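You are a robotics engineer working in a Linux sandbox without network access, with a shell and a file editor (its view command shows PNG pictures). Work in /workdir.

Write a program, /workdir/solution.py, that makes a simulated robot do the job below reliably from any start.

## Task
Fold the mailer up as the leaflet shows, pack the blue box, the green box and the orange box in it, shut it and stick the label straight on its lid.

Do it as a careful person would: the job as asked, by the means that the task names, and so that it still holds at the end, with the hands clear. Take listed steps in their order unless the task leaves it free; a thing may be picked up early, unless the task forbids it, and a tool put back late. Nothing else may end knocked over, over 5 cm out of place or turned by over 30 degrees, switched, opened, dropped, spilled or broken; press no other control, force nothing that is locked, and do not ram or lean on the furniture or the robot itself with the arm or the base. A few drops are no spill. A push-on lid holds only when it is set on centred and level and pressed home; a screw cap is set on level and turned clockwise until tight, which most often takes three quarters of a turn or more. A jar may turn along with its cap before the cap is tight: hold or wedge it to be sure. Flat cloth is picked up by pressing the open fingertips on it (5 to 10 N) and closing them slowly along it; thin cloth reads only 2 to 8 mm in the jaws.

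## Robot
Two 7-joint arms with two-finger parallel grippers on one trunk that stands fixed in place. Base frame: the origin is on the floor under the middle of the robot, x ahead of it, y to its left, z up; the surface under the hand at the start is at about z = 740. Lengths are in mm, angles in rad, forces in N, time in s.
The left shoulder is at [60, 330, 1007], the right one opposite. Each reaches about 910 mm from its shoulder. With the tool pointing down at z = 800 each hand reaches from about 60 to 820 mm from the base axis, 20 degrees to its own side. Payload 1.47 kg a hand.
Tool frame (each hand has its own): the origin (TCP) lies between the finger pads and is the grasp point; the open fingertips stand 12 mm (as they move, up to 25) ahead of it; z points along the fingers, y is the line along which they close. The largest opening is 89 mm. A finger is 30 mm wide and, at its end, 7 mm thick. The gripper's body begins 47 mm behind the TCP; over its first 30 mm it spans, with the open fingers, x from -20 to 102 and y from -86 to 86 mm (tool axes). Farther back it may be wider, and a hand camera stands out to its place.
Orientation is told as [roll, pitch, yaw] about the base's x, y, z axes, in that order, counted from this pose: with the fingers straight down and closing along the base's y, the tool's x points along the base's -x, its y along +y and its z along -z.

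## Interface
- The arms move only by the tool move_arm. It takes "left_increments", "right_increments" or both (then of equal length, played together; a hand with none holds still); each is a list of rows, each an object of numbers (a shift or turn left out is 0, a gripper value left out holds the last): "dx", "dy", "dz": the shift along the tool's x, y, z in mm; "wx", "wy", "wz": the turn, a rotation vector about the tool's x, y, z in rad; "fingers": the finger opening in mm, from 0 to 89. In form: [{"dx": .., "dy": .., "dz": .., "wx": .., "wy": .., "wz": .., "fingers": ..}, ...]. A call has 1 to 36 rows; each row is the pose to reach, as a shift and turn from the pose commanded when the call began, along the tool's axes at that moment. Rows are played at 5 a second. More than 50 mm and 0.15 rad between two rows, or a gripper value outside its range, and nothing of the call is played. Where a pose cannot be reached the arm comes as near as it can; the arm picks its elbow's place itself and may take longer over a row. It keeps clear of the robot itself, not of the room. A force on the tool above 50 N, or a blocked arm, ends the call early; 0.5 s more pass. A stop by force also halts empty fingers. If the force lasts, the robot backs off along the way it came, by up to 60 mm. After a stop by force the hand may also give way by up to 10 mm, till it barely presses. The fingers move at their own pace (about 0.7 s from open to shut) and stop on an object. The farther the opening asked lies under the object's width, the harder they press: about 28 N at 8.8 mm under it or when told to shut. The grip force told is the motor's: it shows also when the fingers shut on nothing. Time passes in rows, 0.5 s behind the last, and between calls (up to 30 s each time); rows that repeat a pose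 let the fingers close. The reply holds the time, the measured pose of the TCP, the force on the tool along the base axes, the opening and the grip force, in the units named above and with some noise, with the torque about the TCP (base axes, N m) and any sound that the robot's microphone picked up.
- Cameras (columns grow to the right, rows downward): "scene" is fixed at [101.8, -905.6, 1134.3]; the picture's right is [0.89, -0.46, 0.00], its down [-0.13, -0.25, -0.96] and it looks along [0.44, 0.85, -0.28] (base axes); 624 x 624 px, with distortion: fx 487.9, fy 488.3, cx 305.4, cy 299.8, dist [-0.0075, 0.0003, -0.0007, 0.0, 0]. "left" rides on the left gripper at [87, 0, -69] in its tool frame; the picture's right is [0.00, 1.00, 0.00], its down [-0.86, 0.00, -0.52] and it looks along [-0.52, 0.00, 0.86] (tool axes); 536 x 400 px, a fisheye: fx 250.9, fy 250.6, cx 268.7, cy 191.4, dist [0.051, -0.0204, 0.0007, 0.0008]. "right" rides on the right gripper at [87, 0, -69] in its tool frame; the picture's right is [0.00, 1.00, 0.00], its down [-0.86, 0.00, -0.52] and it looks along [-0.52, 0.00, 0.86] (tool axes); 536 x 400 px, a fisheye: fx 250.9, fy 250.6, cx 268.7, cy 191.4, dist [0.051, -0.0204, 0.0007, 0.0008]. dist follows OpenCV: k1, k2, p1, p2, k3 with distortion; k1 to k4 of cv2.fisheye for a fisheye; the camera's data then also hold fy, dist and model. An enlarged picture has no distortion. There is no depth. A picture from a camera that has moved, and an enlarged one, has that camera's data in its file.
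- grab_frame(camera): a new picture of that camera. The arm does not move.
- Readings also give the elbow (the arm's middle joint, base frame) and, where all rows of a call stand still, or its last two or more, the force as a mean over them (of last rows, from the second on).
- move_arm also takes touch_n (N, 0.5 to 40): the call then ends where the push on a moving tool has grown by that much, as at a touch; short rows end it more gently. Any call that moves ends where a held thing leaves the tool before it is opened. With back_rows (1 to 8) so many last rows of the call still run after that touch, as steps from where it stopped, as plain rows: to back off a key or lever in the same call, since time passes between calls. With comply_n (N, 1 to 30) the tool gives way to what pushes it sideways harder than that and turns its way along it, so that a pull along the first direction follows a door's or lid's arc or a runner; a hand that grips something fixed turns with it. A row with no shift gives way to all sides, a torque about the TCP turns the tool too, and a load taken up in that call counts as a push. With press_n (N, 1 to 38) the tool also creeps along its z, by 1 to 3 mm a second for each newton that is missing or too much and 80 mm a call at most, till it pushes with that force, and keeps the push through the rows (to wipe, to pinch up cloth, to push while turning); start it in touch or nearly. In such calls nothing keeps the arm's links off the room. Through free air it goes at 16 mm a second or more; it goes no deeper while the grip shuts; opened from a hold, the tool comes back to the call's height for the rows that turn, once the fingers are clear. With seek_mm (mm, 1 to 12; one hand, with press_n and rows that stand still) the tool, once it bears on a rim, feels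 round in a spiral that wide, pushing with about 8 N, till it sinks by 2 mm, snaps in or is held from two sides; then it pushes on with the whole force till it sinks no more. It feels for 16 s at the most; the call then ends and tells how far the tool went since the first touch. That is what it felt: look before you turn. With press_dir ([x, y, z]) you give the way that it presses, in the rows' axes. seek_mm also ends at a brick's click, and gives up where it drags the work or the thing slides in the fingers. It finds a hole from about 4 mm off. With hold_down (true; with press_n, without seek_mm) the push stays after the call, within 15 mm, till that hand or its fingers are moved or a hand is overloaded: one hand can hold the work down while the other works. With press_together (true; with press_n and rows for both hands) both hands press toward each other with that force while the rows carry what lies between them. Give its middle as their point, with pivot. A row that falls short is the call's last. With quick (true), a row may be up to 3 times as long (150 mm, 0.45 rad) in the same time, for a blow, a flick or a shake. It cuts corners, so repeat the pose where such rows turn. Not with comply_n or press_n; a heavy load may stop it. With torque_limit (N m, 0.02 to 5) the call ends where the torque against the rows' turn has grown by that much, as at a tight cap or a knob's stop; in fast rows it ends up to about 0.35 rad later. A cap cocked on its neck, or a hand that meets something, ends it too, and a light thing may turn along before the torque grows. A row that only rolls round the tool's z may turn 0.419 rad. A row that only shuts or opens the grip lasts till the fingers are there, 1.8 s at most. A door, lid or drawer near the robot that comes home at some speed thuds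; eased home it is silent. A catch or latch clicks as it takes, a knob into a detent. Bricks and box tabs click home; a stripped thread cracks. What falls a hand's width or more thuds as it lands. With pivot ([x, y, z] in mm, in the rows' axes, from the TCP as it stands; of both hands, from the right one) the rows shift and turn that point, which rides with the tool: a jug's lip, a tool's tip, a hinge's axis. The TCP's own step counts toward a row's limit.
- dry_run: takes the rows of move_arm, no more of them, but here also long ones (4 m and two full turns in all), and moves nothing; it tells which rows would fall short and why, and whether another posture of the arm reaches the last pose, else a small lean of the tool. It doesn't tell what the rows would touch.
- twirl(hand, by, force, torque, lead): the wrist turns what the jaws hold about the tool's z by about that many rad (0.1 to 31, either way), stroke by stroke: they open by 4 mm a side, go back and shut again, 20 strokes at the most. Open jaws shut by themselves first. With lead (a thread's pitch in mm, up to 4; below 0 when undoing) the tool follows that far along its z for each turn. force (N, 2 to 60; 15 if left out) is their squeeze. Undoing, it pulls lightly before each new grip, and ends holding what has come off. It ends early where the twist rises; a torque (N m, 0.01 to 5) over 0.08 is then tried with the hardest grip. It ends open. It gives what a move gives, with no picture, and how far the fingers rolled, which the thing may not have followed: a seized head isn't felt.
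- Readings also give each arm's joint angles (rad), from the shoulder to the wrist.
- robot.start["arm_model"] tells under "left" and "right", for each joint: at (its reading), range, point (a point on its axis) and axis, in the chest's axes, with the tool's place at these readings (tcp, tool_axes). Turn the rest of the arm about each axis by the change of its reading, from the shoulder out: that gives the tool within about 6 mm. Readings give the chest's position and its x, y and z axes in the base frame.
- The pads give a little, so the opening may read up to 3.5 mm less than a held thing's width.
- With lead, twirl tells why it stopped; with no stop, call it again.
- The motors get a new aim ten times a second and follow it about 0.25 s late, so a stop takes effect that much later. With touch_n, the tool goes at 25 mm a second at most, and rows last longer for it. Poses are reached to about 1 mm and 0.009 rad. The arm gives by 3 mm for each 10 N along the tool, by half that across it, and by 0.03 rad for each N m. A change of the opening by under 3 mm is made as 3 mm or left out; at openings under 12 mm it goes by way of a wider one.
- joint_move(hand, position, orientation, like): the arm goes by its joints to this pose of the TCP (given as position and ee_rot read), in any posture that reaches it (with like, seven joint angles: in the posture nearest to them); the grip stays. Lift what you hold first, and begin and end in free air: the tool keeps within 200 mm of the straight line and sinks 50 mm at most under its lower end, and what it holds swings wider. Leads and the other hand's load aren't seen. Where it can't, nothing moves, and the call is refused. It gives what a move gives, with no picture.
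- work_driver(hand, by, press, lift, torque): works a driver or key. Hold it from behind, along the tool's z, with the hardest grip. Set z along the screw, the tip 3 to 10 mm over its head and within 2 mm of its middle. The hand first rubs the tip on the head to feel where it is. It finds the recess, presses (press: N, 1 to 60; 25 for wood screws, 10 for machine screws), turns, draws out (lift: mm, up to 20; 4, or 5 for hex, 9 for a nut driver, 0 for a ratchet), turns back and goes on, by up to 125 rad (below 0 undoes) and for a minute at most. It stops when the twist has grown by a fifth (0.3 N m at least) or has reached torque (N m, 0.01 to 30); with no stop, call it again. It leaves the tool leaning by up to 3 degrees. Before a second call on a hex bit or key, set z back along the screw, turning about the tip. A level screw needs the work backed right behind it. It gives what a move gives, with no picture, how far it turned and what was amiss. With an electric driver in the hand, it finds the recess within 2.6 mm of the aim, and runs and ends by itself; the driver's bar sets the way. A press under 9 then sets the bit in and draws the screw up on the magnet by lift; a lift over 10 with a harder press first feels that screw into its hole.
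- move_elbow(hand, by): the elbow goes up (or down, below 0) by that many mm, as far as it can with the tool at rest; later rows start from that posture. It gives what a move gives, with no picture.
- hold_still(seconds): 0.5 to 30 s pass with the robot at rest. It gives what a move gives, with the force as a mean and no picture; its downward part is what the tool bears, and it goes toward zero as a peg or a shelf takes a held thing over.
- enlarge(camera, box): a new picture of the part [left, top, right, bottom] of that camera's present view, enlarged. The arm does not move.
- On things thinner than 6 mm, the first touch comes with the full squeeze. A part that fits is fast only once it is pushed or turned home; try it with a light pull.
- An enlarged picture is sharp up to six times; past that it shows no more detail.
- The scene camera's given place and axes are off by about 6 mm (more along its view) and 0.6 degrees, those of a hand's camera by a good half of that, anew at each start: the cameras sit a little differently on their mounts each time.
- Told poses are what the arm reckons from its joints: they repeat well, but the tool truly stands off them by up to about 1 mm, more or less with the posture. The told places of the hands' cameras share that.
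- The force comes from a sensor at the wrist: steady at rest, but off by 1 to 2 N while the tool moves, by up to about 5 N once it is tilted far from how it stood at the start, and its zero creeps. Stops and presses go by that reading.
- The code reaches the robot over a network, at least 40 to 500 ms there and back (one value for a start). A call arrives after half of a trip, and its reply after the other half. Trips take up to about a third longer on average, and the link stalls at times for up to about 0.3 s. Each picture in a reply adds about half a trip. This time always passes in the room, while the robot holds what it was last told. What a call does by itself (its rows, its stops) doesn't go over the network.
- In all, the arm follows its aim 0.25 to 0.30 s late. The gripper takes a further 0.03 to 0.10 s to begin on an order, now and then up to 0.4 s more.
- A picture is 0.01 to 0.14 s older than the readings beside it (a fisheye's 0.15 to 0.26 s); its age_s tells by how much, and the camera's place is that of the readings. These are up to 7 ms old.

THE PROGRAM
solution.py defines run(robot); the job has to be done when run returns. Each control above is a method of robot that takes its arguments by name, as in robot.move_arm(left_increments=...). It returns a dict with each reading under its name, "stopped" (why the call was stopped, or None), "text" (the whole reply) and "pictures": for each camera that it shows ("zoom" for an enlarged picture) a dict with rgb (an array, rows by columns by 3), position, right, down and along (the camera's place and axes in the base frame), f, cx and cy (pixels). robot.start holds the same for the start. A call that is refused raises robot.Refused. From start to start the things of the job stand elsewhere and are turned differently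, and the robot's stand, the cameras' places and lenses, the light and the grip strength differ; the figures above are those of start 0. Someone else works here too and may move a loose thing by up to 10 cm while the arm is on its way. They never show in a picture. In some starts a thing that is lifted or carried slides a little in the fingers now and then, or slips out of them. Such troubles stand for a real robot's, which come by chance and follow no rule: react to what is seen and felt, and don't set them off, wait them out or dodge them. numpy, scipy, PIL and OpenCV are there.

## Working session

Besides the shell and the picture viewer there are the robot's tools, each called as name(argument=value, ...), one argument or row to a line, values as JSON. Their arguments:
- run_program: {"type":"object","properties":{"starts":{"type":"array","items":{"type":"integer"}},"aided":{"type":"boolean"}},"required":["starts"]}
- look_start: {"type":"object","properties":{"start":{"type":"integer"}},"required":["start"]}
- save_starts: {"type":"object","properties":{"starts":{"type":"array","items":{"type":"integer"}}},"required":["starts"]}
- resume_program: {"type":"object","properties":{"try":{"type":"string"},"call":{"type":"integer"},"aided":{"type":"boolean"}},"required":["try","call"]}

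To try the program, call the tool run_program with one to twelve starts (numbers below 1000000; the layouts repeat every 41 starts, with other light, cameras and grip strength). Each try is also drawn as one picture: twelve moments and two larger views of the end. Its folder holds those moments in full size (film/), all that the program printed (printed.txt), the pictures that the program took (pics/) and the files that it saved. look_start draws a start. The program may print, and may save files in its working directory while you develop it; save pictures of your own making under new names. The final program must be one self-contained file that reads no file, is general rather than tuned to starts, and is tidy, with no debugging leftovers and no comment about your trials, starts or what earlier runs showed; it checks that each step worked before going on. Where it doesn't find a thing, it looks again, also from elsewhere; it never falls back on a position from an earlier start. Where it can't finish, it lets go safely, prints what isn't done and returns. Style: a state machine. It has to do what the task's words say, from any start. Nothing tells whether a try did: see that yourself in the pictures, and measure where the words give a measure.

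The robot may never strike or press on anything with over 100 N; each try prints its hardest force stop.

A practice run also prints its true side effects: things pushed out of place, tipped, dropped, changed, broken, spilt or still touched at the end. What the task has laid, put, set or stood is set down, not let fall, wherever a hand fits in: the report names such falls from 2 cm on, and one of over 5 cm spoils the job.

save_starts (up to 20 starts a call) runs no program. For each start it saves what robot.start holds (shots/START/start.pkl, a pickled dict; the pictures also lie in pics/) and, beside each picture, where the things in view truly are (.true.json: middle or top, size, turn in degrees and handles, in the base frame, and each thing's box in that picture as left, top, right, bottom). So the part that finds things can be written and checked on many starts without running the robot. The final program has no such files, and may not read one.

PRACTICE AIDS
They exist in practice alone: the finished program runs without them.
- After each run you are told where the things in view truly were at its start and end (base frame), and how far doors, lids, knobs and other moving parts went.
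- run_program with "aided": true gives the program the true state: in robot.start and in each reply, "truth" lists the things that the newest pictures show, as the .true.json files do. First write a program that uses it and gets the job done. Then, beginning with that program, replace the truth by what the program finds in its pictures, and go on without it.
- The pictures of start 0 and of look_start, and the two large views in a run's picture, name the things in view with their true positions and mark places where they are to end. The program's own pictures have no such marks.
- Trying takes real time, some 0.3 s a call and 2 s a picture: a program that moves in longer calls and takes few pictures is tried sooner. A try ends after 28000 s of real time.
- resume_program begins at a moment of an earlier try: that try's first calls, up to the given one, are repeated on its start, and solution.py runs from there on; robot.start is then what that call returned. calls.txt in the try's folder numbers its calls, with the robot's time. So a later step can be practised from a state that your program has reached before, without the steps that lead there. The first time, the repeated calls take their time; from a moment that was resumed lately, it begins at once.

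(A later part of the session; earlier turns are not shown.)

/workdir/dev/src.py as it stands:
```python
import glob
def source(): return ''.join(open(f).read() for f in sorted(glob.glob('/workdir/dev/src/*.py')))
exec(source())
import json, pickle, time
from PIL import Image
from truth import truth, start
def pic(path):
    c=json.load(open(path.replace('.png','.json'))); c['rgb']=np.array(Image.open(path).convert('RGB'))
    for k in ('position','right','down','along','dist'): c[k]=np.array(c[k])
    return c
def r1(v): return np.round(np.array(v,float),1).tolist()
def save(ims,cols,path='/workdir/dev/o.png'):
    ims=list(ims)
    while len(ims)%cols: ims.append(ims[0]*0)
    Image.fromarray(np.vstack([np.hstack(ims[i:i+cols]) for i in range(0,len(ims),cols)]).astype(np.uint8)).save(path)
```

```bash
cd /workdir && sed -n 380,740p dev/src/d_job.py
```

```text
        self.release(hand, 60)

    def fold_back_ear(self, side):
        self.locate(HAND[side])
        way = self.plan_fold('back ear', (side,))
        if not way:
            raise Trouble('the ear is out of reach')
        self.fold('back ear', HAND[side] + ' back ear', way)

    def hold_front(self, side, angle):
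        self.take(HAND[side], front_grip(83).on(side), 40, 3, 'front wall')
        self.hands.go(HAND[side], front_grip(angle).up(-2.5).on(side))

    def fold_front_ear(self, side):
        """One hand holds the front wall, a finger of the other sweeps its ear round."""
        hands, worker = self.hands, HAND[side]
        self.locate(worker)
        self.retire(worker)
        self.hold_front(-side, 86)
        start, *sweep = [pose.on(side) for pose in (round_front_ear(0, 20), *map(round_front_ear, range(0, 166, 15)))]
        hands.fly(worker, start.up(110), start, *sweep)
        hands.go(worker, start, *sweep, *sweep[-1:] * 10, step=7)
        hands.go(worker, *[round_front_ear(angle, 3).on(side) for angle in range(150, 60, -15)],
                 round_front_ear(70, 5).up(90).on(side))
        hands.go(OTHER[worker], front_grip(83).on(-side))
        self.release(OTHER[worker], 30)
        self.verify(worker, {worker + ' front ear': 90})

    def raise_back(self):
        """Raise the back wall by the tuck flap, then take it over by its left ear. The left hand keeps it upright."""
        hands = self.hands
        self.locate('left')
        self.retire('left')
        self.hold_front(1, 91)
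        if self.angles.get('back', 0) < 20:
            arc = [tuck_grip(angle).on(-1) for angle in np.linspace(0, 90, 23)]
            self.grab_flap('left', 'tuck', -1, *arc)
            bent = [arc[-1].about(TUCK_HINGE, turn(X, -angle)) for angle in range(0, 36, 5)]
            hands.go('left', *arc, *bent, *bent[-1:] * 20, *bent[::-1], *arc[:11:-1])
            self.angles.update(back=40, tuck=10)
            hands.grip('left', 30)
            hands.go('left', hands.at('left').shift(0, -10, 45))
        self.locate('left', ('back', 'lid', 'tuck'), alone=False)
        arc = [back_ear_grip(angle).on(-1) for angle in np.linspace(self.angles['back'], 91, 12)]
        self.take('left', arc[0], 36, 3, 'back ear', arc[-1])
        hands.go('left', *arc, arc[-1].up(-1))
        self.angles.update(front=89, back=90, lid=0)
        hands.go('right', front_grip(86))
        self.release('right', 24, 45)
        self.roll_side(1)

    def roll_side(self, side):
        """Roll a side strip over the ears and press its tab home, while the other hand holds the far side."""
        hands, worker, holder = self.hands, HAND[side], HAND[-side]
        held = hands.at(holder)
        self.clicks_before.setdefault(worker, hands.clicks)

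        def go(*poses, **options):
            hands.go(worker, *[pose.on(side) for pose in poses], **options)

        def tilt(*angles):
            return [held.about(vec(-93.2 * side, 0, 0), turn(Y, -side * angle)) for angle in angles]

        hands.fly(worker, *[pose.on(side) for pose in (
            under_strip(255, 28), behind_strip(50), behind_strip(80), on_inner_wall(85), over_side(84, 14))])
        hands.go(holder, *tilt(3, 6, 9, 11, 11))
        go(under_strip(229, 26), step=8)
        hands.go(holder, *tilt(8, 5, 2, 0), held.up(-2))
        go(*map(behind_strip, range(20, 81, 4)), *map(on_inner_wall, (*range(0, 86, 10), 85)))
        x, _, z = on_inner_wall(85).back(-reach(0)).p
        go(*[over_side(x, z, x + gap) for gap in (10, 20, 30, 40, 50, 60, 60)], *[over_side(x, z, x + 60) for z in (78, 72, 66)],
           *[over_side(*point) for point in ((42, 58), (45, 50), (50, 42), (55, 36), (60, 32), (65, 30), (70, 28))],
           *[over_side(*point, 96) for point in ((75, 28), (80, 29), (84, 30), (85, 31), (85, 31))], side_grip(16, 31.5, 26))
        self.angles.update({worker + ' outer': 90, worker + ' top': 90, worker + ' inner': 90})
        self.seat_tab(worker)

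    def seat_tab(self, hand):
        """Press on the double wall with the palm. Squeezing it under that load leads the tab to its slot."""
        hands = self.hands

        def clicked():
            return hands.clicks > self.clicks_before[hand]

        for _ in range(6):
            self.pinch(hand, 7, 24, 'side wall')
            if hands.gap(hand) > 13:
                hands.grip(hand, 26)
                hands.go(hand, hands.at(hand).up(2))
                continue
            hands.grip(hand, 14)
            hands.go(hand, hands.at(hand).up(22 - hands.at(hand).back(-reach(14)).p[2]), step=2)
            for _ in range(8):
                if hands.force(hand)[2] > (15 if clicked() else 22):
                    break
                hands.go(hand, hands.at(hand).up(-1.5))
            if clicked():
                break
        else:
            raise Trouble(f'the {hand} tab has not clicked home')
        hands.go(hand, hands.place(hand).up(18).jaws(14))
        self.release(OTHER[hand], 30)
        self.release(hand, 26)

    def fold_left_side(self):
        self.locate('left')
        self.retire('left')
        self.take('right', side_grip(16, 44, 26), 28, 9, 'side wall')
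        self.hands.go('right', side_grip(16, 42, 26))
        self.roll_side(-1)

    # ------------------------------------------------------------ packing and shutting

    def slide_tray(self, goal=None):
        """Slide the tray by its left wall, at first to where the hands can lean toward the robot."""
        if not goal:
            self.locate('left')
            goal = tray_places(self.room)[0]
        self.hands.frame, grip = self.mailer, side_grip(-8, 50, 21).on(-1)
        end = self.mailer.into(goal.out(grip.up(1)))
        self.take('left', grip, 30, 9, 'side wall', end)
        self.hands.go('left', grip.up(1), end, step=12, angle=0.05)
        self.mailer = goal
        self.release('left', 26)

    def pack(self):
        """Look into the tray and put in the next box that is missing, with the tray where that can be done."""
        def into(tray):
            return lambda grip, extents: way_in(grip, extents, tray, *SLOTS[name])

        self.locate('left')
        view = self.look('left', self.mailer.points(20 * Z), 10, 80, 380)
        inside = boxes_inside(view, self.mailer)
        for name in inside:
            if self.misplaced(name, view):
                self.put_right(name)
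                return 'again'
        name = next((name for name in SLOTS if name not in inside), None)
        if name and name == self.fallen:
            self.seek_box(name)
        places = tray_places(self.room)
        goal = next((place for place in places if not name or self.best_way(name, into(place), place)), places[0])
        if not self.mailer.near(goal, 15, 6):
            self.slide_tray(goal)
        elif name:
            self.carry(name, *self.approach(name, into(self.mailer)))
        else:
            return None
        return 'again'

    def misplaced(self, name, view):
        """Whether a box in the tray has fallen there, or lies where the tuck flap is to come down."""
        x, y, _ = self.mailer
        found = self.find_box(name, [view], Map(x - 70, x + 70, y - 110, y + 110, 1.5), 4.2)
        front = self.mailer.local(box_footprint(*self.boxes[name]))[:, 1].min()
        return found and self.retaken.count(name) < 2 and (name == self.fallen or front < -44)

    def put_right(self, name):
        """Take up a box in the tray and set it down in its slot, if the hand fits round it."""
        self.fallen, self.hands.frame = None, TABLE
        self.retaken.append(name)
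        grips = [grip.up(3) for grip in box_grips(*self.boxes[name]) if self.mailer.into(grip).R[1, 0] < -0.8]
        if not grips:
            raise Trouble(f'the {name} box lies askew in the tray')
        *_, entry, down = way_in(grips[0], self.boxes[name][1], self.mailer, *SLOTS[name])
        self.hands.fly('left', opened(grips[0]).up(85), down)
        self.carry(name, 'left', [grips[0], grips[0].up(35), entry.up(38), entry, down], 10)

    def hold_side(self, side):
        self.locate(HAND[-side])
        self.retire(HAND[-side])
        grip = side_grip(-10, 53, 35).on(side)
        self.take(HAND[side], grip, 30, 9, 'side wall')
        self.hands.go(HAND[side], grip.up(-5))

    def fold_tuck(self):
        """Bend the tuck flap in only so far that it still springs against the front wall and holds the lid shut."""
        self.hold_side(-1)
        start, sweep = behind_tuck(0).shift(0, 14, 0), [behind_tuck(angle) for angle in range(6, 119, 8)]
        self.hands.fly('right', start.up(40), *sweep)
        self.hands.go('right', start, *sweep, *sweep[-1:] * 3, *sweep[:3:-1], behind_tuck(40).up(60))
        self.hands.go('left', self.hands.at('left').up(5))
        self.release('left', 26)
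        self.verify('right', {'tuck': 52})

    def fold_wing(self, side):
        hands, worker = self.hands, HAND[side]
        self.hold_side(-side)
        start, sweep = behind_wing(0, 12), [behind_wing(angle).on(side) for angle in range(0, 171, 10)]
        hands.fly(worker, start.shift(90, 0, 60).on(side), *sweep[::4])
        hands.go(worker, start.shift(40, 0, 0).on(side), start.on(side), *sweep, *[behind_wing(170, -6).on(side)] * 12)
        away = behind_wing(80, 10).back(60)
        hands.go(worker, *sweep[:7:-1], away.on(side), away.shift(60, 0, 80).on(side))
        hands.go(OTHER[worker], hands.at(OTHER[worker]).up(5))
        self.release(OTHER[worker], 26)
        self.verify(worker, {worker + ' wing': 93})

    def shut(self):
        """Lead lid and tuck flap down between two pads while the other hand bears on the rim, then press the lid home."""
        hands = self.hands
        self.locate('left')
        self.retire('left')
        hands.fly('right', on_rim(0).back(70), on_rim(0))
        hands.go('right', on_rim(-20), on_rim(-4))
        hands.go('right', on_rim(8), step=3)
        home = on_lid(92).on(-1)
        stages = shutting() if self.angles['lid'] < 20 else [[home.up(z) for z in range(90, -1, -6)]]
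        hands.fly('left', *[stage[0] for stage in stages], home)
        for stage in (*stages, [home.up(-3)] * 25):
            hands.go('left', *stage, stage[-1])
        ajar = hands.place('left').p[2] > home.p[2] + 1
        hands.go('left', *[home.up(z) for z in (*range(0, 20, 3), 80, 80)])
        hands.go('right', on_rim(-30), on_rim(-30).back(60))
        if ajar:
            self.angles.update(lid=82, tuck=97)
            raise Trouble('the lid does not go home')
        self.verify('left', {'lid': 91, 'tuck': 88}, {'lid': 53, 'tuck': 46}, {'lid': 76, 'tuck': 95})

    # ------------------------------------------------------------ the label

    def plan_label(self):
        """The right hand's path, how far it is swung round, its grip, and the pitch at which it clears the lid."""
        hands, ways = self.hands, []
        for camera, swing in itertools.product((0, 180), (0, 25, -25, 45, -45, 60, 70)):
            grip, pitch = label_grip(camera, swing), np.interp(abs(swing), (25, 45, 70), (25, 30, 45))
            pick, lay = [self.mailer.into(self.label.out(pose)) for pose in label_pick(grip)], label_lay(grip, pitch)
            wrist = np.array([pick[1].back(distance).p for distance in range(0, 260, 20)])
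            if (abs(wrist[:, :2]) - (95, 55)).max(1).min() > 65:
                onward = [hands.over('right', pick[-1]), hands.over('right', lay[0]), *lay]
                for path, extra in ((pick + onward, 0), (pick, 2 + hands.effort('right', lay)[0])):
                    cost = hands.effort('right', path)[0] + extra + max(swing, -2 * swing) / 30
                    ways.append((cost, len(ways), path, swing, grip, pitch))
        if not ways or min(ways)[0] > 18:
            raise Trouble('the label is out of reach')
        return min(ways)[2:]

    def held_label(self, grip):
        """The grip as the other hand's camera sees it: the label may have slid between the pads."""
        held = self.hands.read('right')
        R = held.R @ grip.R.T
        origin = held.p - R @ grip.p
        for bearing, elevation in ((110, 75), (80, 65), (140, 65)):
            view = self.look('left', origin + R @ (LABEL_Z * Z), bearing, elevation, 260)
            seen = spot_label(view.moved(origin, R), Map(-90, 90, -90, 90, 2), yaw=0)
            if seen and seen.near(TABLE, 25, 40):
                return seen.into(grip)
        raise Trouble('the label does not show between the fingers')

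    def take_label(self):
        """Take the label by its free end and peel it off its feeder."""
        hands = self.hands
        self.retire('left')
        self.seek_label()
        path, *hold = self.plan_label()
        hands.fly('right', path[0].jaws(20), *path)
        hands.go('right', *[pose.jaws(20) for pose in path[1:3]], step=10)
        hands.go('right', path[2].jaws(14), path[3].jaws(8), path[3])
        self.pinch('right', 0.15, 3, 'label')
        self.label_hold = hold
        hands.go('right', *path[4:7], step=5)

    def stick_label(self):
        """Lay the label's far end on the lid, press that down, let go and wipe the rest on."""
        def dab(x, y, z, lean=0):
            return LABEL_SPOT.out(tips(vec(x, y, LID_Z + z), aim(0, lean, 10)).on(-1 if swing < 0 else 1))

        hands = self.hands
        if not self.label_hold or hands.gap('right') < 0.15:
            self.label_hold = None
            return 'take the label'
        swing, grip, pitch = self.label_hold
        self.locate('left', alone=False)
        self.retire('left')
        hands.fly('right', *label_lay(grip, pitch))
        _, near, down, off, away = label_lay(self.held_label(grip), pitch)
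        hands.go('right', near, near, step=8)
        hands.fly('left', dab(0, 28, 40, -15), dab(0, -34, 0))
        self.label_hold = None
        hands.go('right', down, step=2)
        hands.go('left', dab(0, 28, 10, -15), dab(0, 28, 0, -15), step=3)
        hands.grip('right', 10)
        hands.go('right', off.jaws(10), step=3)
        hands.go('right', away.jaws(10))
        hands.go('left', dab(0, 28, -3), dab(0, -33, -4), dab(0, -33, 8), *[
            dab(x, y, z) for x in (-15, 15) for y, z in ((33, 8), (33, -3), (-33, -4), (-33, 8))], step=5)
        self.retire('left')
        return None

    def inspect(self):
        """A last look at the label on the lid."""
        area = Map(self.mailer.x - 130, self.mailer.x + 130, self.mailer.y - 130, self.mailer.y + 130, 2)
        self.locate('left')
        for bearing in (30, 70, 0):
            seen = spot_label(self.look('left', self.mailer.points(LABEL_SPOT.points(LID_Z * Z)), bearing, 80, 300),
                              area, LID_Z, self.mailer.yaw)
            if seen:
                break
        self.retire('left')
        wanted = Frame(*self.mailer.points(LABEL_SPOT.origin)[:2], self.mailer.yaw)
        if not seen or not seen.near(wanted, 10, 5):
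            print('Not done: the label does not lie straight in its place.')


# ---------------------------------------------------------------- the state machine

STATES = {
    'survey the table': (Job.survey,),
    'make room': (Job.clear,),
    'fold the front wall and the tuck flap': (Job.fold_ends,),
    'fold the right back ear': (Job.fold_back_ear, 1),
    'fold the left back ear': (Job.fold_back_ear, -1),
    'fold the right front ear': (Job.fold_front_ear, 1),
    'fold the left front ear': (Job.fold_front_ear, -1),
    'raise the back wall and lock the right side': (Job.raise_back,),
    'lock the left side': (Job.fold_left_side,),
    'slide the tray out': (Job.slide_tray,),
    'pack the boxes': (Job.pack,),
    'fold in the tuck flap': (Job.fold_tuck,),
    'fold in the right wing': (Job.fold_wing, 1),
    'fold in the left wing': (Job.fold_wing, -1),
    'shut the lid': (Job.shut,),
    'take the label': (Job.take_label,),
    'stick the label on': (Job.stick_label,),
    'inspect the label': (Job.inspect,),
}


def work(job, state):
    """Run the states from this one on. A step returns None when it is done, 'again', or the state to go back to."""
    order = list(STATES)
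    visits, failures = dict.fromkeys(order, 0), dict.fromkeys(order, 0)
    while state:
        step, *arguments = STATES[state]
        visits[state] += 1
        try:
            outcome = step(job, *arguments)
            failures[state] = 0
        except Trouble as trouble:
            print(f'Trying to {state}: {trouble}.')
            job.let_go()
            failures[state] += 1
            outcome = 'again'
        if outcome is None:
            state = dict(zip(order, order[1:])).get(state)
        elif failures[state] > 4 or visits[state] > 24:
            job.let_go(for_good=True)
            print('Not done: ' + ', '.join(order[order.index(state):]) + '.')
            return
        elif outcome != 'again':
            state = outcome


def run(robot):
    work(Job(robot), next(iter(STATES)))
```

```bash
cd /workdir && cat dev/src/b_sight.py
```

```text
# ---------------------------------------------------------------- the mailer's blank

def rectangle(x0, x1, y0, y1):
    return [(x0, y0), (x1, y0), (x1, y1), (x0, y1)]


def make_panels():
    """name: (parent, point on the hinge, hinge axis, outline in the flat blank)."""
    ear = np.array([(90, 54.3), (133.5, 54.3), (137.5, 58.3), (137.5, 103.5), (112.5, 118), (90, 119.3)])
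    wing = np.array([(82, 125), (91, 126), (100, 129), (113, 136), (126, 148), (143, 167), (143, 193), (82, 214)])
    inner = np.array([(171, -48.7), (239.5, -45.8), (239.5, 45.8), (171, 48.7)])
    tuck = [(-78, 222.1), (78, 222.1), (78, 270), (73, 281), (62, 286), (-62, 286), (-73, 281), (-78, 270)]
    panels = {'base': (None, (0, 0), X, rectangle(-93.2, 93.2, -51.5, 51.5)),
              'front': ('base', (0, -51.5), -X, rectangle(-90, 90, -122.2, -51.5)),
              'back': ('base', (0, 51.5), X, rectangle(-90, 90, 51.5, 122.4)),
              'lid': ('back', (0, 122.4), X, rectangle(-82, 82, 122.4, 222.1)),
              'tuck': ('lid', (0, 222.1), X, tuck)}
    for side, hand in HAND.items():
        for name, parent, hinge, outline in (
                ('front ear', 'front', 90, ear * (1, -1)), ('back ear', 'back', 90, ear), ('wing', 'lid', 82, wing),
                ('outer', 'base', 93.2, rectangle(93.2, 164.3, -52.8, 52.8)),
                ('top', hand + ' outer', 164.3, rectangle(164.3, 171, -48.7, 48.7)), ('inner', hand + ' top', 171, inner)):
            panels[f'{hand} {name}'] = (parent, (side * hinge, 0), -side * Y, np.array(outline) * (side, 1))
    return panels


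def sample_outline(outline, spacing=5):
    """Points along a convex outline, the outward normals there, and which of them are clear of the corners."""
    outline = np.c_[outline, np.full(len(outline), 1.5)]
    points, normals, clear = [], [], []
    for a, b in zip(outline, np.roll(outline, -1, 0)):
        length = np.linalg.norm(b - a)
        normal = np.cross(b - a, Z) / length
        for k in np.linspace(0, 1, int(length / spacing) + 1, endpoint=False):
            points.append(a + (b - a) * k)
            normals.append(normal * np.sign(normal @ (a - outline.mean(0))))
            clear.append(min(k, 1 - k) * length > 3)
    return np.array(points), np.array(normals), np.array(clear)


PANELS = make_panels()
EDGES = {name: sample_outline(panel[3]) for name, panel in PANELS.items()}


def fold(angles):
    """Each panel's turn and shift from its place in the flat blank."""
    placed = {None: (np.eye(3), np.zeros(3))}
    for name, (parent, point, axis, _) in PANELS.items():
        R, t = placed[parent]
        if angles.get(name):
            hinge, bend = vec(*point, 1.5), turn(axis, angles[name])
            R, t = R @ bend, t + R @ (hinge - bend @ hinge)
        placed[name] = R, t
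    return placed


def outlines(angles):
    placed = fold(angles)
    return {name: points @ placed[name][0].T + placed[name][1] for name, (points, _, _) in EDGES.items()}


# ---------------------------------------------------------------- pictures

CAMERA_PLACE = vec(87, 0, -69)
CAMERA_AXES = np.array([(0, 1, 0), (-0.855, 0, -0.518), (-0.518, 0, 0.855)])
MOUNT_SPREAD = vec(4, 4, 4, 0.006, 0.006, 0.006)


def lookup(image, pixels, fill=0):
    flat = pixels.reshape(-1, pixels.shape[-2], 2).astype(np.float32)
    found = cv2.remap(image.astype(np.float32), flat, None, cv2.INTER_LINEAR, borderValue=fill)
    return found.reshape(pixels.shape[:-1])


class View:
    """A hand camera's picture, white-balanced on the gripper's own body and sorted by colour."""

    def __init__(self, picture, hand, gap, mount):
        self.hand, self.mount = hand, mount
        self.place = picture['position'] - TABLE_Z * Z
        self.axes = np.array([picture[key] for key in ('right', 'down', 'along')])
        self.focal, self.centre = vec(picture['f'], picture['fy']), vec(picture['cx'], picture['cy'])
        self.dist = picture['dist']
        rgb = cv2.GaussianBlur(picture['rgb'].astype(np.float32), (0, 0), 0.7) + 2
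        body = rgb[-25:, 140:-140].reshape(-1, 3)
        log = np.log(rgb / np.median(body / body[:, 1:2], 0))
        self.grey = np.exp(log.mean(2))
        self.red, self.blue = log[..., 0] - log[..., 1], log[..., 2] - log[..., 1]
        self.valid = self.open_field(gap)
        self.table = self.coloured((-0.36, -0.035), (-0.1, 0.22))
        self.level = np.median(self.grey[self.table]) if self.table.any() else 100
        self.table &= (self.grey > 0.45 * self.level) & (self.grey < 1.7 * self.level)
        self.card = self.coloured((-0.03, 0.42), (-0.6, -0.15))

    def coloured(self, red, blue):
        return self.valid & (self.red > red[0]) & (self.red < red[1]) & (self.blue > blue[0]) & (self.blue < blue[1])

    def open_field(self, gap):
        """The part of the picture that neither the lens's rim nor the gripper hides."""
        mask = np.zeros(self.grey.shape, np.uint8)
        cv2.circle(mask, tuple(self.centre.astype(int).tolist()), 285, 1, -1)
        tip = reach(gap)
        parts = [[(x, side * y, z) for x in (-17, 17) for y, z in (
            (gap / 2 - 1, tip + 1), (gap / 2 + 13, tip + 1), (gap / 2 + 14, tip - 30), (gap / 2 - 1, tip - 50),
            (gap / 2 + 36, tip - 50), (gap / 2 + 36, -70), (12, -70))] for side in (1, -1)]
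        parts.append([(x, y, z) for x in (-22, 22) for y in np.linspace(-50, 50, 7) for z in (-45, -90)])
        for part in parts:
            pixels = self.lens((np.array(part) - CAMERA_PLACE) @ CAMERA_AXES.T)
            cv2.fillConvexPoly(mask, cv2.convexHull(pixels.astype(np.int32)), 0)
        return mask > 0

    def lens(self, rays):
        radius = np.hypot(rays[..., 0], rays[..., 1]) + 1e-9
        angle = np.minimum(np.arctan2(radius, rays[..., 2]), 1.7)
        bent = angle * np.polyval([*self.dist[::-1], 1], angle ** 2)
        return rays[..., :2] * (bent / radius)[..., None] * self.focal + self.centre

    def project(self, points, mount=None):
        """Pixels of points in the table frame; `mount` corrects the camera's told place and axes."""
        mount = self.mount if mount is None else mount
        rays = (points - self.place) @ self.axes.T - mount[:3]
        return self.lens(rays - np.cross(mount[3:], rays))

    def moved(self, origin, R):
        """The same picture, with places told in another frame."""
        view = copy.copy(self)
        view.place, view.axes = (self.place - origin) @ R, self.axes @ R
        return view

    def flat(self, image, grid, z=0.0):
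        """An image's values at a grid of places on a level plane."""
        return lookup(image, self.project(grid + z * Z))


class Map:
    """A square grid over the table."""

    def __init__(self, x0, x1, y0, y1, cell):
        self.corner, self.cell = vec(x0, y0), cell
        x, y = np.meshgrid(np.arange(x0, x1, cell), np.arange(y0, y1, cell))
        self.grid = np.stack([x, y, 0 * x], -1).astype(float)

    def cells(self, points):
        return (points[..., :2] - self.corner) / self.cell

    def paint(self, polygons):
        image = np.zeros(self.grid.shape[:2], np.uint8)
        for polygon in polygons:
            cv2.fillPoly(image, [np.round(self.cells(polygon) * 16).astype(np.int32)], 1, shift=4)
        return image

    def match(self, evidence, stencil, yaws):
        """The frame at which a stencil (a function of the yaw, centred) best fits the evidence, and its score."""
        best = -np.inf, None
        for yaw in yaws:
            kernel = stencil(yaw).astype(np.float32)
            score = cv2.filter2D(evidence.astype(np.float32), -1, kernel / abs(kernel).sum(), borderType=cv2.BORDER_CONSTANT)
            if score.max() > best[0]:
                best = score.max(), Frame(*self.grid.reshape(-1, 3)[score.argmax(), :2], yaw)
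        return best


def crossings(profile, offsets, level):
    """Where each profile (a row) falls through its level, nearest to offset 0; nan where it does not."""
    high = profile - level
    falls = (high[:, :-1] > 0) & (high[:, 1:] <= 0)
    spots = offsets[:-1] + (offsets[1] - offsets[0]) * high[:, :-1] / np.where(falls, high[:, :-1] - high[:, 1:], 1)
    spots = np.where(falls, spots, np.inf)
    found = spots[np.arange(len(spots)), abs(spots).argmin(1)]
    return np.where(np.isfinite(found), found, np.nan)


def unit(v):
    return v / (np.linalg.norm(v, axis=-1, keepdims=True) + 1e-9)


# ---------------------------------------------------------------- finding the mailer

AROUND = Map(-400, 401, -400, 401, 5)


def shadow(area, eye, shapes):
    """The cells of a map that shapes hide from an eye."""
    return area.paint([eye + (p - eye) * eye[2] / np.maximum(eye[2] - p[:, 2:], 80) for p in shapes])


def spot_mailer(views, angles, guess=None, anyhow=False):
    """How well the mailer shows and its rough place, from its silhouette as the cameras throw it on the table."""
    area = Map(100, 950, -600, 600, 5)
    evidence = np.clip(sum(view.flat(2.0 * view.card - view.valid, area.grid) for view in views), -1, 1)
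    shapes = list(outlines(angles).values())
    eye = views[0].place - (guess or Frame(*views[0].place[:2], 0)).origin

    def stencil(yaw):
        inside = shadow(AROUND, eye, [shape @ turn(Z, yaw).T for shape in shapes])
        ring = cv2.dilate(inside, np.ones((9, 9), np.uint8)) - inside
        return inside / inside.sum() - ring / ring.sum()

    return area.match(evidence, stencil, np.arange(-180, 180, 4) if anyhow or not guess else guess.yaw + np.arange(-24, 25, 3))


def telltale(eye, angles, other):
    """Cells round the mailer that it hides from an eye only at these angles (+1), or only at the other ones (-1)."""
    a, b = (shadow(AROUND, eye, outlines(each).values()) for each in (angles, other))
    only_a, only_b = (cv2.erode(np.uint8(cells), np.ones((3, 3), np.uint8)) for cells in (a > b, b > a))
    return only_a - only_b.astype(float)


def agreement(view, frame, sign):
    """From -1 to 1, how well a picture bears out telltale cells."""
    card = view.flat(2.0 * view.card - view.valid, frame.points(AROUND.grid))
    return (card * sign).sum() / (abs(sign).sum() + 1)


def mailer_edges(view, frame, angles, span):
    """Points of the blank that show against the table, with where the picture has them and their normals there."""
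    placed, found = fold(angles), []
    cover = np.zeros(view.card.shape, np.uint8)
    for shape in outlines(angles).values():
        cv2.fillPoly(cover, [np.round(view.project(frame.points(shape)) * 16).astype(np.int32)], 1, shift=4)
    offsets = np.arange(-span, span + 0.1, 0.5)
    for name, (points, normals, clear) in EDGES.items():
        R, t = placed[name]

        def pixels(p):
            return view.project(frame.points(p @ R.T + t))

        points, normals = points[clear], normals[clear]
        middle = pixels(points)
        along = unit(pixels(points + np.cross(normals, Z)) - middle)
        out = np.c_[along[:, 1], -along[:, 0]]
        out *= np.sign(((pixels(points + normals) - middle) * out).sum(1))[:, None]
        points = points + 1.5 * Z * np.sign(((pixels(points + Z) - middle) * out).sum(1))[:, None]
        middle = pixels(points)
        spot = crossings(lookup(view.red - view.blue, middle[:, None] + offsets[:, None] * out[:, None]), offsets, 0.2)
        edge = middle + np.nan_to_num(spot)[:, None] * out
        good = (np.isfinite(spot) & (lookup(cover, middle + 3 * out) + lookup(cover, middle + 6 * out) == 0)
                & (lookup(view.card, edge - 3.5 * out) > 0.5) & (lookup(view.table, edge + 4 * out) > 0.3))
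        if good.any():
            found.append((view, name, points[good], edge[good], out[good]))
    return found


def fit_mailer(views, frame, angles, free=(), calibrate=False):
    """Refine the mailer's place, the `free` hinge angles and, if asked, the cameras' mounts, on its edges.

    Gives the place, the angles and the number of edge points that agree.
    """
    mounts = {view.hand: view.mount for view in views} if calibrate else {}
    expected = vec(*[angles.get(name, 0) for name in free])
    state = np.r_[frame, 0, expected, np.ravel(list(mounts.values()))]

    def unpack(state):
        return (Frame(*state[:3]), {**angles, **dict(zip(free, state[4:]))},
                dict(zip(mounts, state[4 + len(free):].reshape(-1, 6))))

    def misses(state, edges):
        frame, angles, trial = unpack(state)
        placed, errors = fold(angles), []
        for view in views:
            mine = [edge for edge in edges if edge[0] is view]
            if mine:
                points = np.vstack([p @ placed[name][0].T + placed[name][1] for _, name, p, _, _ in mine])
                seen, out = (np.vstack([edge[i] for edge in mine]) for i in (3, 4))
                errors.append(((view.project(frame.points(points), trial.get(view.hand)) - seen) * out).sum(1) + state[3])
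        return np.concatenate(errors)

    def residuals(state, edges, scale):
        errors = misses(state, edges) / scale
        return np.r_[np.sign(errors) * np.sqrt(np.log1p(errors ** 2)), 3 * state[3], (state[4:4 + len(free)] - expected) / 15,
                     (state[4 + len(free):].reshape(-1, 6) / MOUNT_SPREAD).ravel()]

    for span, scale in ((14, 4), (8, 2), (5, 1), (3.5, 0.7)):
        edges = [edge for view in views for edge in mailer_edges(view, *unpack(state)[:2], span)]
        if sum(len(edge[2]) for edge in edges) < 20:
            return frame, angles, 0
        state = least_squares(residuals, state, args=(edges, scale), x_scale='jac', max_nfev=12).x
        for hand, mount in unpack(state)[2].items():
            mounts[hand][:] = mount
    return (*unpack(state)[:2], int((abs(misses(state, edges)) < 1.2).sum()))


def outlook(target, bearing, elevation, distance):
    return target + distance * vec(cos(bearing) * cos(elevation), sin(bearing) * cos(elevation), sin(elevation))


def looking(target, bearing, elevation, distance):
    """Pose whose camera looks at a target from a bearing, with the open fingers on the far side."""
    R = leaning(bearing, 58.8 - elevation, bearing - 180)
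    return Pose(outlook(target, bearing, elevation, distance) - R @ CAMERA_PLACE, R, 89)


# ---------------------------------------------------------------- finding the boxes, the label and free room

BOXES = {'green': (vec(70, 40, 16), (-0.6, -0.8)),
         'orange': (vec(60, 38, 16), (1.0, 0.0)),
         'blue': (vec(84, 42, 17), (-0.5, 0.87))}
TINT_ON_CARD = {'green': 0.3, 'orange': 0.38, 'blue': 0.15}
LABEL_Z = 60.0
BEARINGS = np.array([(cos(a), sin(a)) for a in range(0, 360, 15)])


def patches(image, area):
    """The places of each box-sized patch that stands out of an image at some level."""
    for level in (0.12, 0.19, 0.27, 0.36):
        mask = cv2.morphologyEx((image > level).astype(np.uint8), cv2.MORPH_OPEN, np.ones((2, 2), np.uint8))
        for bridge in (24, 16):
            joined = cv2.dilate(mask, np.ones((int(bridge / area.cell),) * 2, np.uint8))
            _, blobs, stats, _ = cv2.connectedComponentsWithStats(joined)
            for blob in np.flatnonzero((stats[:, 4] * area.cell ** 2 > 2500) & (stats[:, 4] * area.cell ** 2 < 12000)):
                points = area.grid[(blobs == blob) & (mask > 0)][:, :2] - area.cell / 2
                if len(points) * area.cell ** 2 > 500:
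                    yield points


def tint(view, name):
    """How strongly each pixel has a box's colour."""
    red, blue = BOXES[name][1]
    return view.valid * (red * view.red + blue * view.blue)


def spot_box(view, name, area):
    """How well a box shows (lower is better), its frame and its extents there: it may lie on a long side."""
    size, level, best = BOXES[name][0], 12, (np.inf, None, None)
    band = np.array([(x, y, size[2]) for x in range(-24, 25, 4) for y in (-4, 0, 4)])
    for points in patches(view.flat(tint(view, name), area.grid, level), area):
        support = (points @ BEARINGS.T).max(0) + area.cell / 2
        centre, sides, slant = cv2.minAreaRect(points.astype(np.float32))
        for extents in (size, size[[0, 2, 1]]):
            corners = np.array(list(itertools.product((-0.5, 0.5), (-0.5, 0.5), (0, 1)))) * extents

            def misses(state):
                rays = Frame(*state[:3]).points(corners) - view.place
                thrown = view.place + rays * (level - view.place[2]) / rays[:, 2:]
                return np.r_[(thrown[:, :2] @ BEARINGS.T).max(0) + state[3] - support, 2.5 * state[3]]

            fit = least_squares(misses, (*centre, slant + 90 * (sides[1] > sides[0]), 0), max_nfev=10)
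            frame = Frame(*fit.x[:3])
            white = np.median(lookup(np.hypot(view.red, view.blue), view.project(frame.points(band)))) < 0.15
            error = np.sqrt(np.mean(fit.fun ** 2)) + (0 if white and extents is size else 1.5)
            if error < best[0]:
                best = error, frame, extents
    return best


def boxes_inside(view, mailer):
    """The boxes that show in the tray."""
    floor = Map(-84, 85, -48, 49, 2)
    return [name for name, level in TINT_ON_CARD.items()
            if (view.flat(tint(view, name), mailer.points(floor.grid), 20) > level).sum() * floor.cell ** 2 > 400]


def spot_label(view, area, level=LABEL_Z, yaw=None):
    """The frame of the label (y from the barcode to the address) that lies at a level, at about a yaw; or None."""
    white = view.coloured((-0.09, 0.12), (-0.14, 0.1)) & (view.grey > 1.25 * view.level)
    stamp = Map(-60, 61, -60, 61, area.cell)

    def stencil(yaw):
        x, y, _ = np.moveaxis(stamp.grid @ turn(Z, yaw), -1, 0)
        paper, code = (abs(x) < 28) & (abs(y) < 38), (abs(x) < 18) & (abs(y + 20) < 7)
        margin = paper & ((abs(x) > 22) | (abs(y + 6) < 4) | (abs(y + 35) < 3) | (abs(y - 23) < 3))
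        ring = ~paper & (abs(x) < 36) & (y > -46) & ((y < 38) | ((y < 44) & (abs(x) > 23)))
        return margin / margin.sum() - 0.8 * ring / ring.sum() - 0.2 * code / code.sum()

    yaws = np.arange(-180, 180, 6) if yaw is None else yaw + np.arange(-48, 49, 6)
    score, frame = area.match(view.flat(white, area.grid, level), stencil, yaws)
    if score < 0.3:
        return None
    points, normals, clear = sample_outline(rectangle(-28, 28, -38, 38), 2.5)
    keep = clear & ((points[:, 1] < 37) | (abs(points[:, 0]) > 22))
    points, normals = points[keep] * (1, 1, 0) + level * Z, normals[keep]
    for span in (7, 4):
        offsets = np.arange(-span, span + 0.1, 0.25)
        profile = lookup(view.grey, view.project(frame.points(points[:, None] + offsets[:, None] * normals[:, None])))
        bright, dark = profile[:, :len(offsets) // 2 + 4].max(1), profile[:, -1]
        spot = crossings(profile, offsets, (bright + dark)[:, None] / 2)
        good = np.isfinite(spot) & (bright > 1.2 * dark)
        if good.sum() < 30:
            return None
        seen = frame.points(points[good] + spot[good, None] * normals[good])
        fit = least_squares(lambda v: ((Frame(*v[:3]).local(seen) - points[good]) * normals[good]).sum(1) - v[3],
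                            (*frame, 0), loss='cauchy', f_scale=0.5)
        frame = Frame(*fit.x[:3])
    return frame if (abs(fit.fun) < 1).sum() >= 30 else None


def footprint(frame, x0, x1, y0, y1):
    return frame.points([(*corner, 0) for corner in rectangle(x0, x1, y0, y1)])


def box_footprint(frame, extents, margin=0):
    x, y = extents[:2] / 2 + margin
    return footprint(frame, -x, x, -y, y)


def box_outline(frame, extents):
    return sample_outline(box_footprint(frame, extents)[:, :2])[0]


ROOM = Map(100, 1000, -700, 700, 5)


def distances(blocked):
    """For each cell of ROOM, how far the nearest blocked cell is."""
    return ROOM.cell * cv2.distanceTransform((blocked == 0).astype(np.uint8), cv2.DIST_L2, 5)


def obstacles(views, loose, label):
    """Cells of ROOM that hold something other than bare table and the `loose` footprints.

    Near the robot the pictures show what lies below the table's edge, so there only the trunk and the feeder count.
    """
    bare, seen = (sum(view.flat(getattr(view, kind), ROOM.grid) for view in views) for kind in ('table', 'valid'))
    known = cv2.dilate(ROOM.paint(loose), np.ones((5, 5), np.uint8))
    blocked = (bare <= 0.34 * seen) & (known == 0) & (ROOM.grid[..., 0] > 380)
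    blocked = cv2.morphologyEx(blocked.astype(np.uint8), cv2.MORPH_OPEN, np.ones((2, 2), np.uint8))
    return blocked | ROOM.paint([footprint(label, -38, 38, -38, 115)]) | (ROOM.grid[..., 0] < 180)
```

```bash
cd /workdir/dev && cat ed.py mk.sh && cat dbg.py && cat u3.py
```

```text
def sub(path, old, new):
    s=open(path).read(); assert s.count(old)==1, (path, old[:60], s.count(old)); open(path,'w').write(s.replace(old,new))
def between(path, a, b, new):
    s=open(path).read(); i=s.index(a); j=s.index(b,i); open(path,'w').write(s[:i]+new+s[j:])
A,B,C,D=['/workdir/dev/src/'+f for f in ('a_core.py','b_sight.py','c_plan.py','d_job.py')]
#!/bin/bash
# mk.sh [STOP state|-] [run call]   builds solution.py with the debug wrapper; state = last stateNNN.txt at or before call
cd /workdir; cat dev/src/*.py dev/dbg.py > solution.py
[ -n "$1" ] && [ "$1" != - ] && echo "STOP = [k for k in STATES if '$1' in k][0]" >> solution.py
if [ -n "$2" ]; then f=$(ls runs/$2/state*.txt | awk -v n=$3 '{k=$0; sub(/.*state/,"",k); if (k+0<=n) f=$0} END{print f}'); echo "RESUME = ($3, *$(cat $f))" >> solution.py; fi
[ -f dev/extra.py ] && cat dev/extra.py >> solution.py
python -m pyflakes solution.py 2>/dev/null | grep -v redefinition | head; python -c "exec(open('/workdir/solution.py').read().replace(\"open('log.txt', 'w')\",'0').replace(\"open('trace.txt', 'w')\",'0').replace(\"open('looks.jsonl', 'w')\",'0'))"


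# ---- debugging wrapper (not part of the final program)
import builtins, time as _time, traceback, pickle
_log = open('log.txt', 'w'); _tr = open('trace.txt', 'w')
def log(*a): builtins.print(*a, file=_log, flush=True); builtins.print('##', *a, file=_tr, flush=True)
def print(*a): log('PRINT', *a); builtins.print(*a)
def r1(v): return np.round(np.array(v, float), 1).tolist()
def r0(v): return np.round(np.array(v, float)).astype(int).tolist()
class Spy:
    def __init__(s, robot, n=0): s.r = robot; s.n = n; s.truth = {}; s.seen = []; s.t = 0; s.job = None; s.peak = 0; s.scene = (robot.start.get('pictures') or {}).get('scene'); s.note(robot.start)
    def note(s, r):
        s.t = r.get('time_s', s.t)
        if r.get('truth'):
            s.seen = [t['name'] for t in r['truth']]; s.truth.update({t['name']: t for t in r['truth']})
    def __getattr__(s, k):
        f = getattr(s.r, k)
        if k in ('start', 'Refused'): return f
        def call(*a, **o):
            s.n += 1
            try: r = f(*a, **o)
            except s.r.Refused as e: s.n -= 1; log('  REFUSED #%d' % s.n, k, str(e)[:150]); raise
            s.note(r)
            if k in ('move_arm', 'joint_move', 'hold_still'):
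                notes = [l for l in r['text'].split('\n') if l and not l.startswith(('left_', 'right_', 'chest', 'time_s', 'stops so far')) and 'allow a turn' not in l]
                F = s.job.hands.frame if s.job else TABLE; w = [fr.name + ':%d' % fr.lineno for fr in traceback.extract_stack() if fr.name in dir(Job)][-1:]
                builtins.print('#%d t%.0f' % (s.n, s.t), k[0], *w, *['%s%s p%s F%s g%.1f/%.0f' % (h[0], '*' if h + '_increments' in o or o.get('hand') == h else '', r1(F.local(np.array(r[h + '_position']) - TABLE_Z * Z)), r0(F.R.T @ r[h + '_contact_force']), r[h + '_finger_gap'], r[h + '_finger_force']) for h in ('left', 'right')], *notes, *([r1(r[o['hand'] + '_joint angles'])] if k == 'joint_move' else []), file=_tr, flush=True)
                s.peak = max(s.peak, *[np.linalg.norm(r[h + '_contact_force']) for h in OTHER])
                if notes and 'as was asked' not in str(r['stopped']) and 'left the tool' not in str(r['stopped']): log('  NOTE #%d' % s.n, k, *w, str(notes)[:200])
            return r
        return call
    def angles(s):
        sh = lambda n: ''.join(w[0] for w in n.split()[1:]) if n != 'mailer lid' else 'lid'
        return ' '.join('%s=%.0f' % (sh(n), s.truth[n]['now']) for n in sorted(s.seen) if 'now' in s.truth[n] and abs(s.truth[n]['now']) > 2.5)
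    def frame(s, n='mailer'):
        m = s.truth.get(n); return Frame(*m['centre'][:2], m['yaw']) if n in s.seen else None
    def zoom(s, p, half=170):
        if s.scene is None: s.scene = s.grab_frame(camera='scene')['pictures']['scene']
        c = s.scene; d = p + TABLE_Z * Z - c['position']; z = d @ c['along']; u = vec(d @ c['right'], d @ c['down']) * c['f'] / z + (c['cx'], c['cy'])
        h = min(300, half * c['f'] / z); u = np.clip(u, h, 623 - h)
        s.enlarge(camera='scene', box=[int(u[0] - h), int(u[1] - h), int(u[0] + h), int(u[1] + h)])
_spot, _fit, _last = spot_mailer, fit_mailer, {}
def spot_mailer(*a, **o): r = _spot(*a, **o); _last['score'] = r[0]; return r
def fit_mailer(*a, **o): r = _fit(*a, **o); _last['n'] = r[2]; return r
_measure = Job.measure
def measure(job, views, free=(), **o):
    ok = _measure(job, views, free, **o); s = job.robot; t = s.frame()
    builtins.print('## look #%d' % s.n, ok, '%.2f' % _last['score'], _last['n'], 'err', t and r1([*t.local(job.mailer.origin)[:2], wrap(job.mailer.yaw - t.yaw)]), {k: round(job.angles.get(k, 0)) for k in free} or '', s.angles(), file=_tr, flush=True)
    if not ok or free or (t and not t.near(job.mailer, 3.5, 1.8)): log('  look #%d' % s.n, ok, '%.2f' % _last['score'], _last['n'], t and r1([*t.local(job.mailer.origin)[:2], wrap(job.mailer.yaw - t.yaw)]), {k: round(job.angles.get(k, 0)) for k in free} or '', s.angles() if free else '')
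    open('state%03d.txt' % s.n, 'w').write(repr((None, dump(job))))
    return ok
Job.measure = measure
STOP = None; ZOOM = True
class Halt(Exception): pass
def _wrap(name, f):
    def g(job, *a):
        s = job.robot; s.peak = 0
        if name == STOP: raise Halt()
        pickle.dump((name, {k: v for k, v in job.__dict__.items() if k not in ('robot', 'hands')}, job.hands.aim, job.hands.frame), open('state%03d.pkl' % s.n, 'wb'), fix_imports=False) if 0 else open('state%03d.txt' % s.n, 'w').write(repr((name, dump(job))))
        n0 = s.n
        try: return f(job, *a)
        finally:
            if ZOOM and job.mailer and f not in (Job.survey, Job.clear): s.zoom(job.mailer.points((0, 40, 50)), 220)
            log('%s #%d-%d t%.0f F%.0f' % (name[-22:], n0, s.n, s.t, s.peak), s.angles(), r0(s.frame() or job.mailer or 0))
    return g
def dump(job):
    import zlib, base64
    L = lambda f: f and [float(v) for v in f]
    return dict(mounts={h: m.tolist() for h, m in job.mounts.items()}, mailer=L(job.mailer), label=L(job.label), goal=L(job.goal), angles={k: float(v) for k, v in job.angles.items()},
                boxes={k: (L(f), e.tolist()) for k, (f, e) in job.boxes.items()}, hold=job.label_hold and [job.label_hold[0], [job.label_hold[1].p.tolist(), job.label_hold[1].R.tolist()], float(job.label_hold[2])],
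                room=None if job.room is None else base64.b64encode(zlib.compress(np.packbits(job.room == 0).tobytes())).decode(), gaps={h: float(job.hands.aim[h].gap) for h in OTHER})
def restore(job, d):
    import zlib, base64
    for h in OTHER: job.mounts[h][:] = d['mounts'][h]; job.hands.aim[h] = job.hands.aim[h].jaws(d['gaps'][h])
    for k in ('mailer', 'label', 'goal'): setattr(job, k, d[k] and Frame(*d[k]))
    h = d.get('hold'); job.label_hold = h and [h[0], Pose(*map(np.array, h[1]), 0), h[2]]; job.angles = d['angles']; job.boxes = {k: [Frame(*f), np.array(e)] for k, (f, e) in d['boxes'].items()}
    sh = ROOM.grid.shape[:2]
    if d['room']: job.room = distances(np.unpackbits(np.frombuffer(zlib.decompress(base64.b64decode(d['room'])), np.uint8))[:sh[0] * sh[1]].reshape(sh))
RESUME = None; EXPERIMENT = None
def show(job, tag, p=None, half=110):
    s = job.robot; s.zoom(job.mailer.points((0, 0, 50) if p is None else p), half); log(tag, '#%d' % s.n, 'clicks', job.hands.clicks, s.angles(), r1(s.frame() or 0), *[(h[0], r1(job.hands.place(h).back(-reach(job.hands.gap(h))).p), r0(job.hands.force(h)), job.hands.gap(h)) for h in OTHER if job.hands.place(h).p[2] < 280])
def run(robot):
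    for k, (f, *a) in list(STATES.items()): STATES[k] = (_wrap(k, f), *a)
    spy = Spy(robot, RESUME[0] if RESUME else 0); job = spy.job = Job(spy); state = next(iter(STATES))
    if RESUME: state = RESUME[1]; restore(job, RESUME[2])
    try:
        if EXPERIMENT: job.hands.frame = job.mailer or TABLE; state = EXPERIMENT(job)
        work(job, state)
    except Halt: pass
    except Exception: log(traceback.format_exc()[-900:])
    log('END t%.0f #%d' % (spy.t, spy.n), {n.split()[0]: r0([*spy.frame().local(vec(*spy.truth[n]['centre']) - TABLE_Z * Z), wrap(spy.truth[n]['yaw'] - spy.frame().yaw)]) for n in spy.seen if n.endswith(' box') or n == 'label'} if spy.frame() else '')
import json
_view = Job.view; _looks = open('looks.jsonl', 'w')
def view(job, hand):
    v = _view(job, hand); s = job.robot; L = lambda f: f and [float(x) for x in f]
    builtins.print(json.dumps(dict(n=s.n, by=[fr.name for fr in traceback.extract_stack() if fr.name in dir(Job)], hand=hand, gap=job.hands.gap(hand), mount=L(list(v.mount)), place=L(list(v.place)), guess=L(job.mailer), angles={k: float(a) for k, a in job.angles.items()},
        truth={k: [*t['centre'], t.get('now', t.get('yaw'))] for k, t in s.truth.items() if k in s.seen and 'centre' in t})), file=_looks, flush=True)
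    return v
Job.view = view
WATCH = None
_go = Hands.go
def _watched(s, hand, *poses, **o):
    fr = traceback.extract_stack()[-2]
    if not WATCH or not (fr.name in WATCH[0] or fr.lineno in WATCH[0]) or len(poses) < WATCH[1]: return _go(s, hand, *poses, **o)
    for i in range(0, len(poses), WATCH[1]):
        r = _go(s, hand, *poses[i:i + WATCH[1]], **o); show(s.robot.job, '%s:%d+%d' % (fr.name, fr.lineno, i), *WATCH[2:])
    return r
Hands.go = _watched

_agree = agreement
def agreement(view, frame, sign):
    r = _agree(view, frame, sign); builtins.print('## agree %.2f of %d' % (r, abs(sign).sum()), file=_tr, flush=True)
    if r < 0.45: log('  agree %.2f of %d' % (r, abs(sign).sum()))
    return r
_held = Job.held_label
def held_label(job, grip, hand='right'):
    g = _held(job, grip); s = job.robot; t = s.truth.get('label'); held = job.hands.read(hand); R = held.R @ grip.R.T; o = held.p - R @ grip.p
    R2 = grip.R @ g.R.T
    log('  held', hand, 'seen', r1(grip.p - R2 @ g.p)[:2], r1(np.degrees(np.arctan2(R2[1, 0], R2[0, 0]))), 'true', t and r1((vec(*t['centre']) - TABLE_Z * Z - o) @ R), t and r1(wrap(t['yaw'] - np.degrees(np.arctan2(R[1, 0], R[0, 0])))), 'grip', r1(grip.R[:, 2]), r0(grip.R[:, 0]))
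    return g
Job.held_label = held_label
_find = Job.find_box
def find_box(job, name, views, *a):
    ok = _find(job, name, views, *a); s = job.robot; t = s.frame(name + ' box'); f = job.boxes.get(name, [None])[0]
    e = ok and t and r1([*t.local(f.origin)[:2], (f.yaw - t.yaw + 90) % 180 - 90])
    builtins.print('## box #%d' % s.n, name, ok, e, 'cam z%.0f' % views[0].place[2], t and r0(t), file=_tr, flush=True)
    if not ok or (e and max(map(abs, e)) > 3.5): log('  box #%d' % s.n, name, ok, e, 'cam z%.0f' % views[0].place[2])
    return ok
Job.find_box = find_box
from src import *
import sys
from multiprocessing import Pool
class R: start={h+k:v for h in OTHER for k,v in (('_position',vec(0,0,0)),('_ee_rot',vec(0,0,0)),('_finger_gap',0))}
def one(n):
    t=truth(n); F=lambda k:Frame(*t[k]['centre'][:2],t[k]['yaw'])
    job=Job(R); hands=job.hands; job.mailer=hands.frame=Frame(460,30,-90); job.label=F('label'); ways=[]
    for camera, swing in itertools.product((0, 180), (0, 25, -25, 45, -45, 60, 70)):
        grip, pitch = label_grip(camera, swing), np.interp(abs(swing), (25, 45, 70), (25, 30, 45))
        pick, lay = [job.mailer.into(job.label.out(pose)) for pose in label_pick(grip)], label_lay(grip, pitch)
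        wrist = np.array([pick[1].back(distance).p for distance in range(0, 260, 20)])
        if (abs(wrist[:, :2]) - (95, 55)).max(1).min() > 65:
            onward = [hands.over('right', pick[-1]), hands.over('right', lay[0]), *lay]
            for k,(path, extra) in enumerate(((pick + onward, 0), (pick, 2 + hands.effort('right', lay)[0]))):
                c,q=hands.effort('right', path)
                ways.append((c + extra + max(swing, -2 * swing) / 30,camera,swing,'CJ'[k],q))
    ways.sort(key=lambda w:w[0])
    return '%2d %s '%(n,np.round(job.label).astype(int).tolist())+' '.join('%.1f:%d/%d%s'%w[:4] for w in ways[:4])+' '+str(r1(ways[0][4]))
if __name__=='__main__':
    with Pool(2) as p:
        for x in p.imap(one,range(40)): print(x,flush=True)
```

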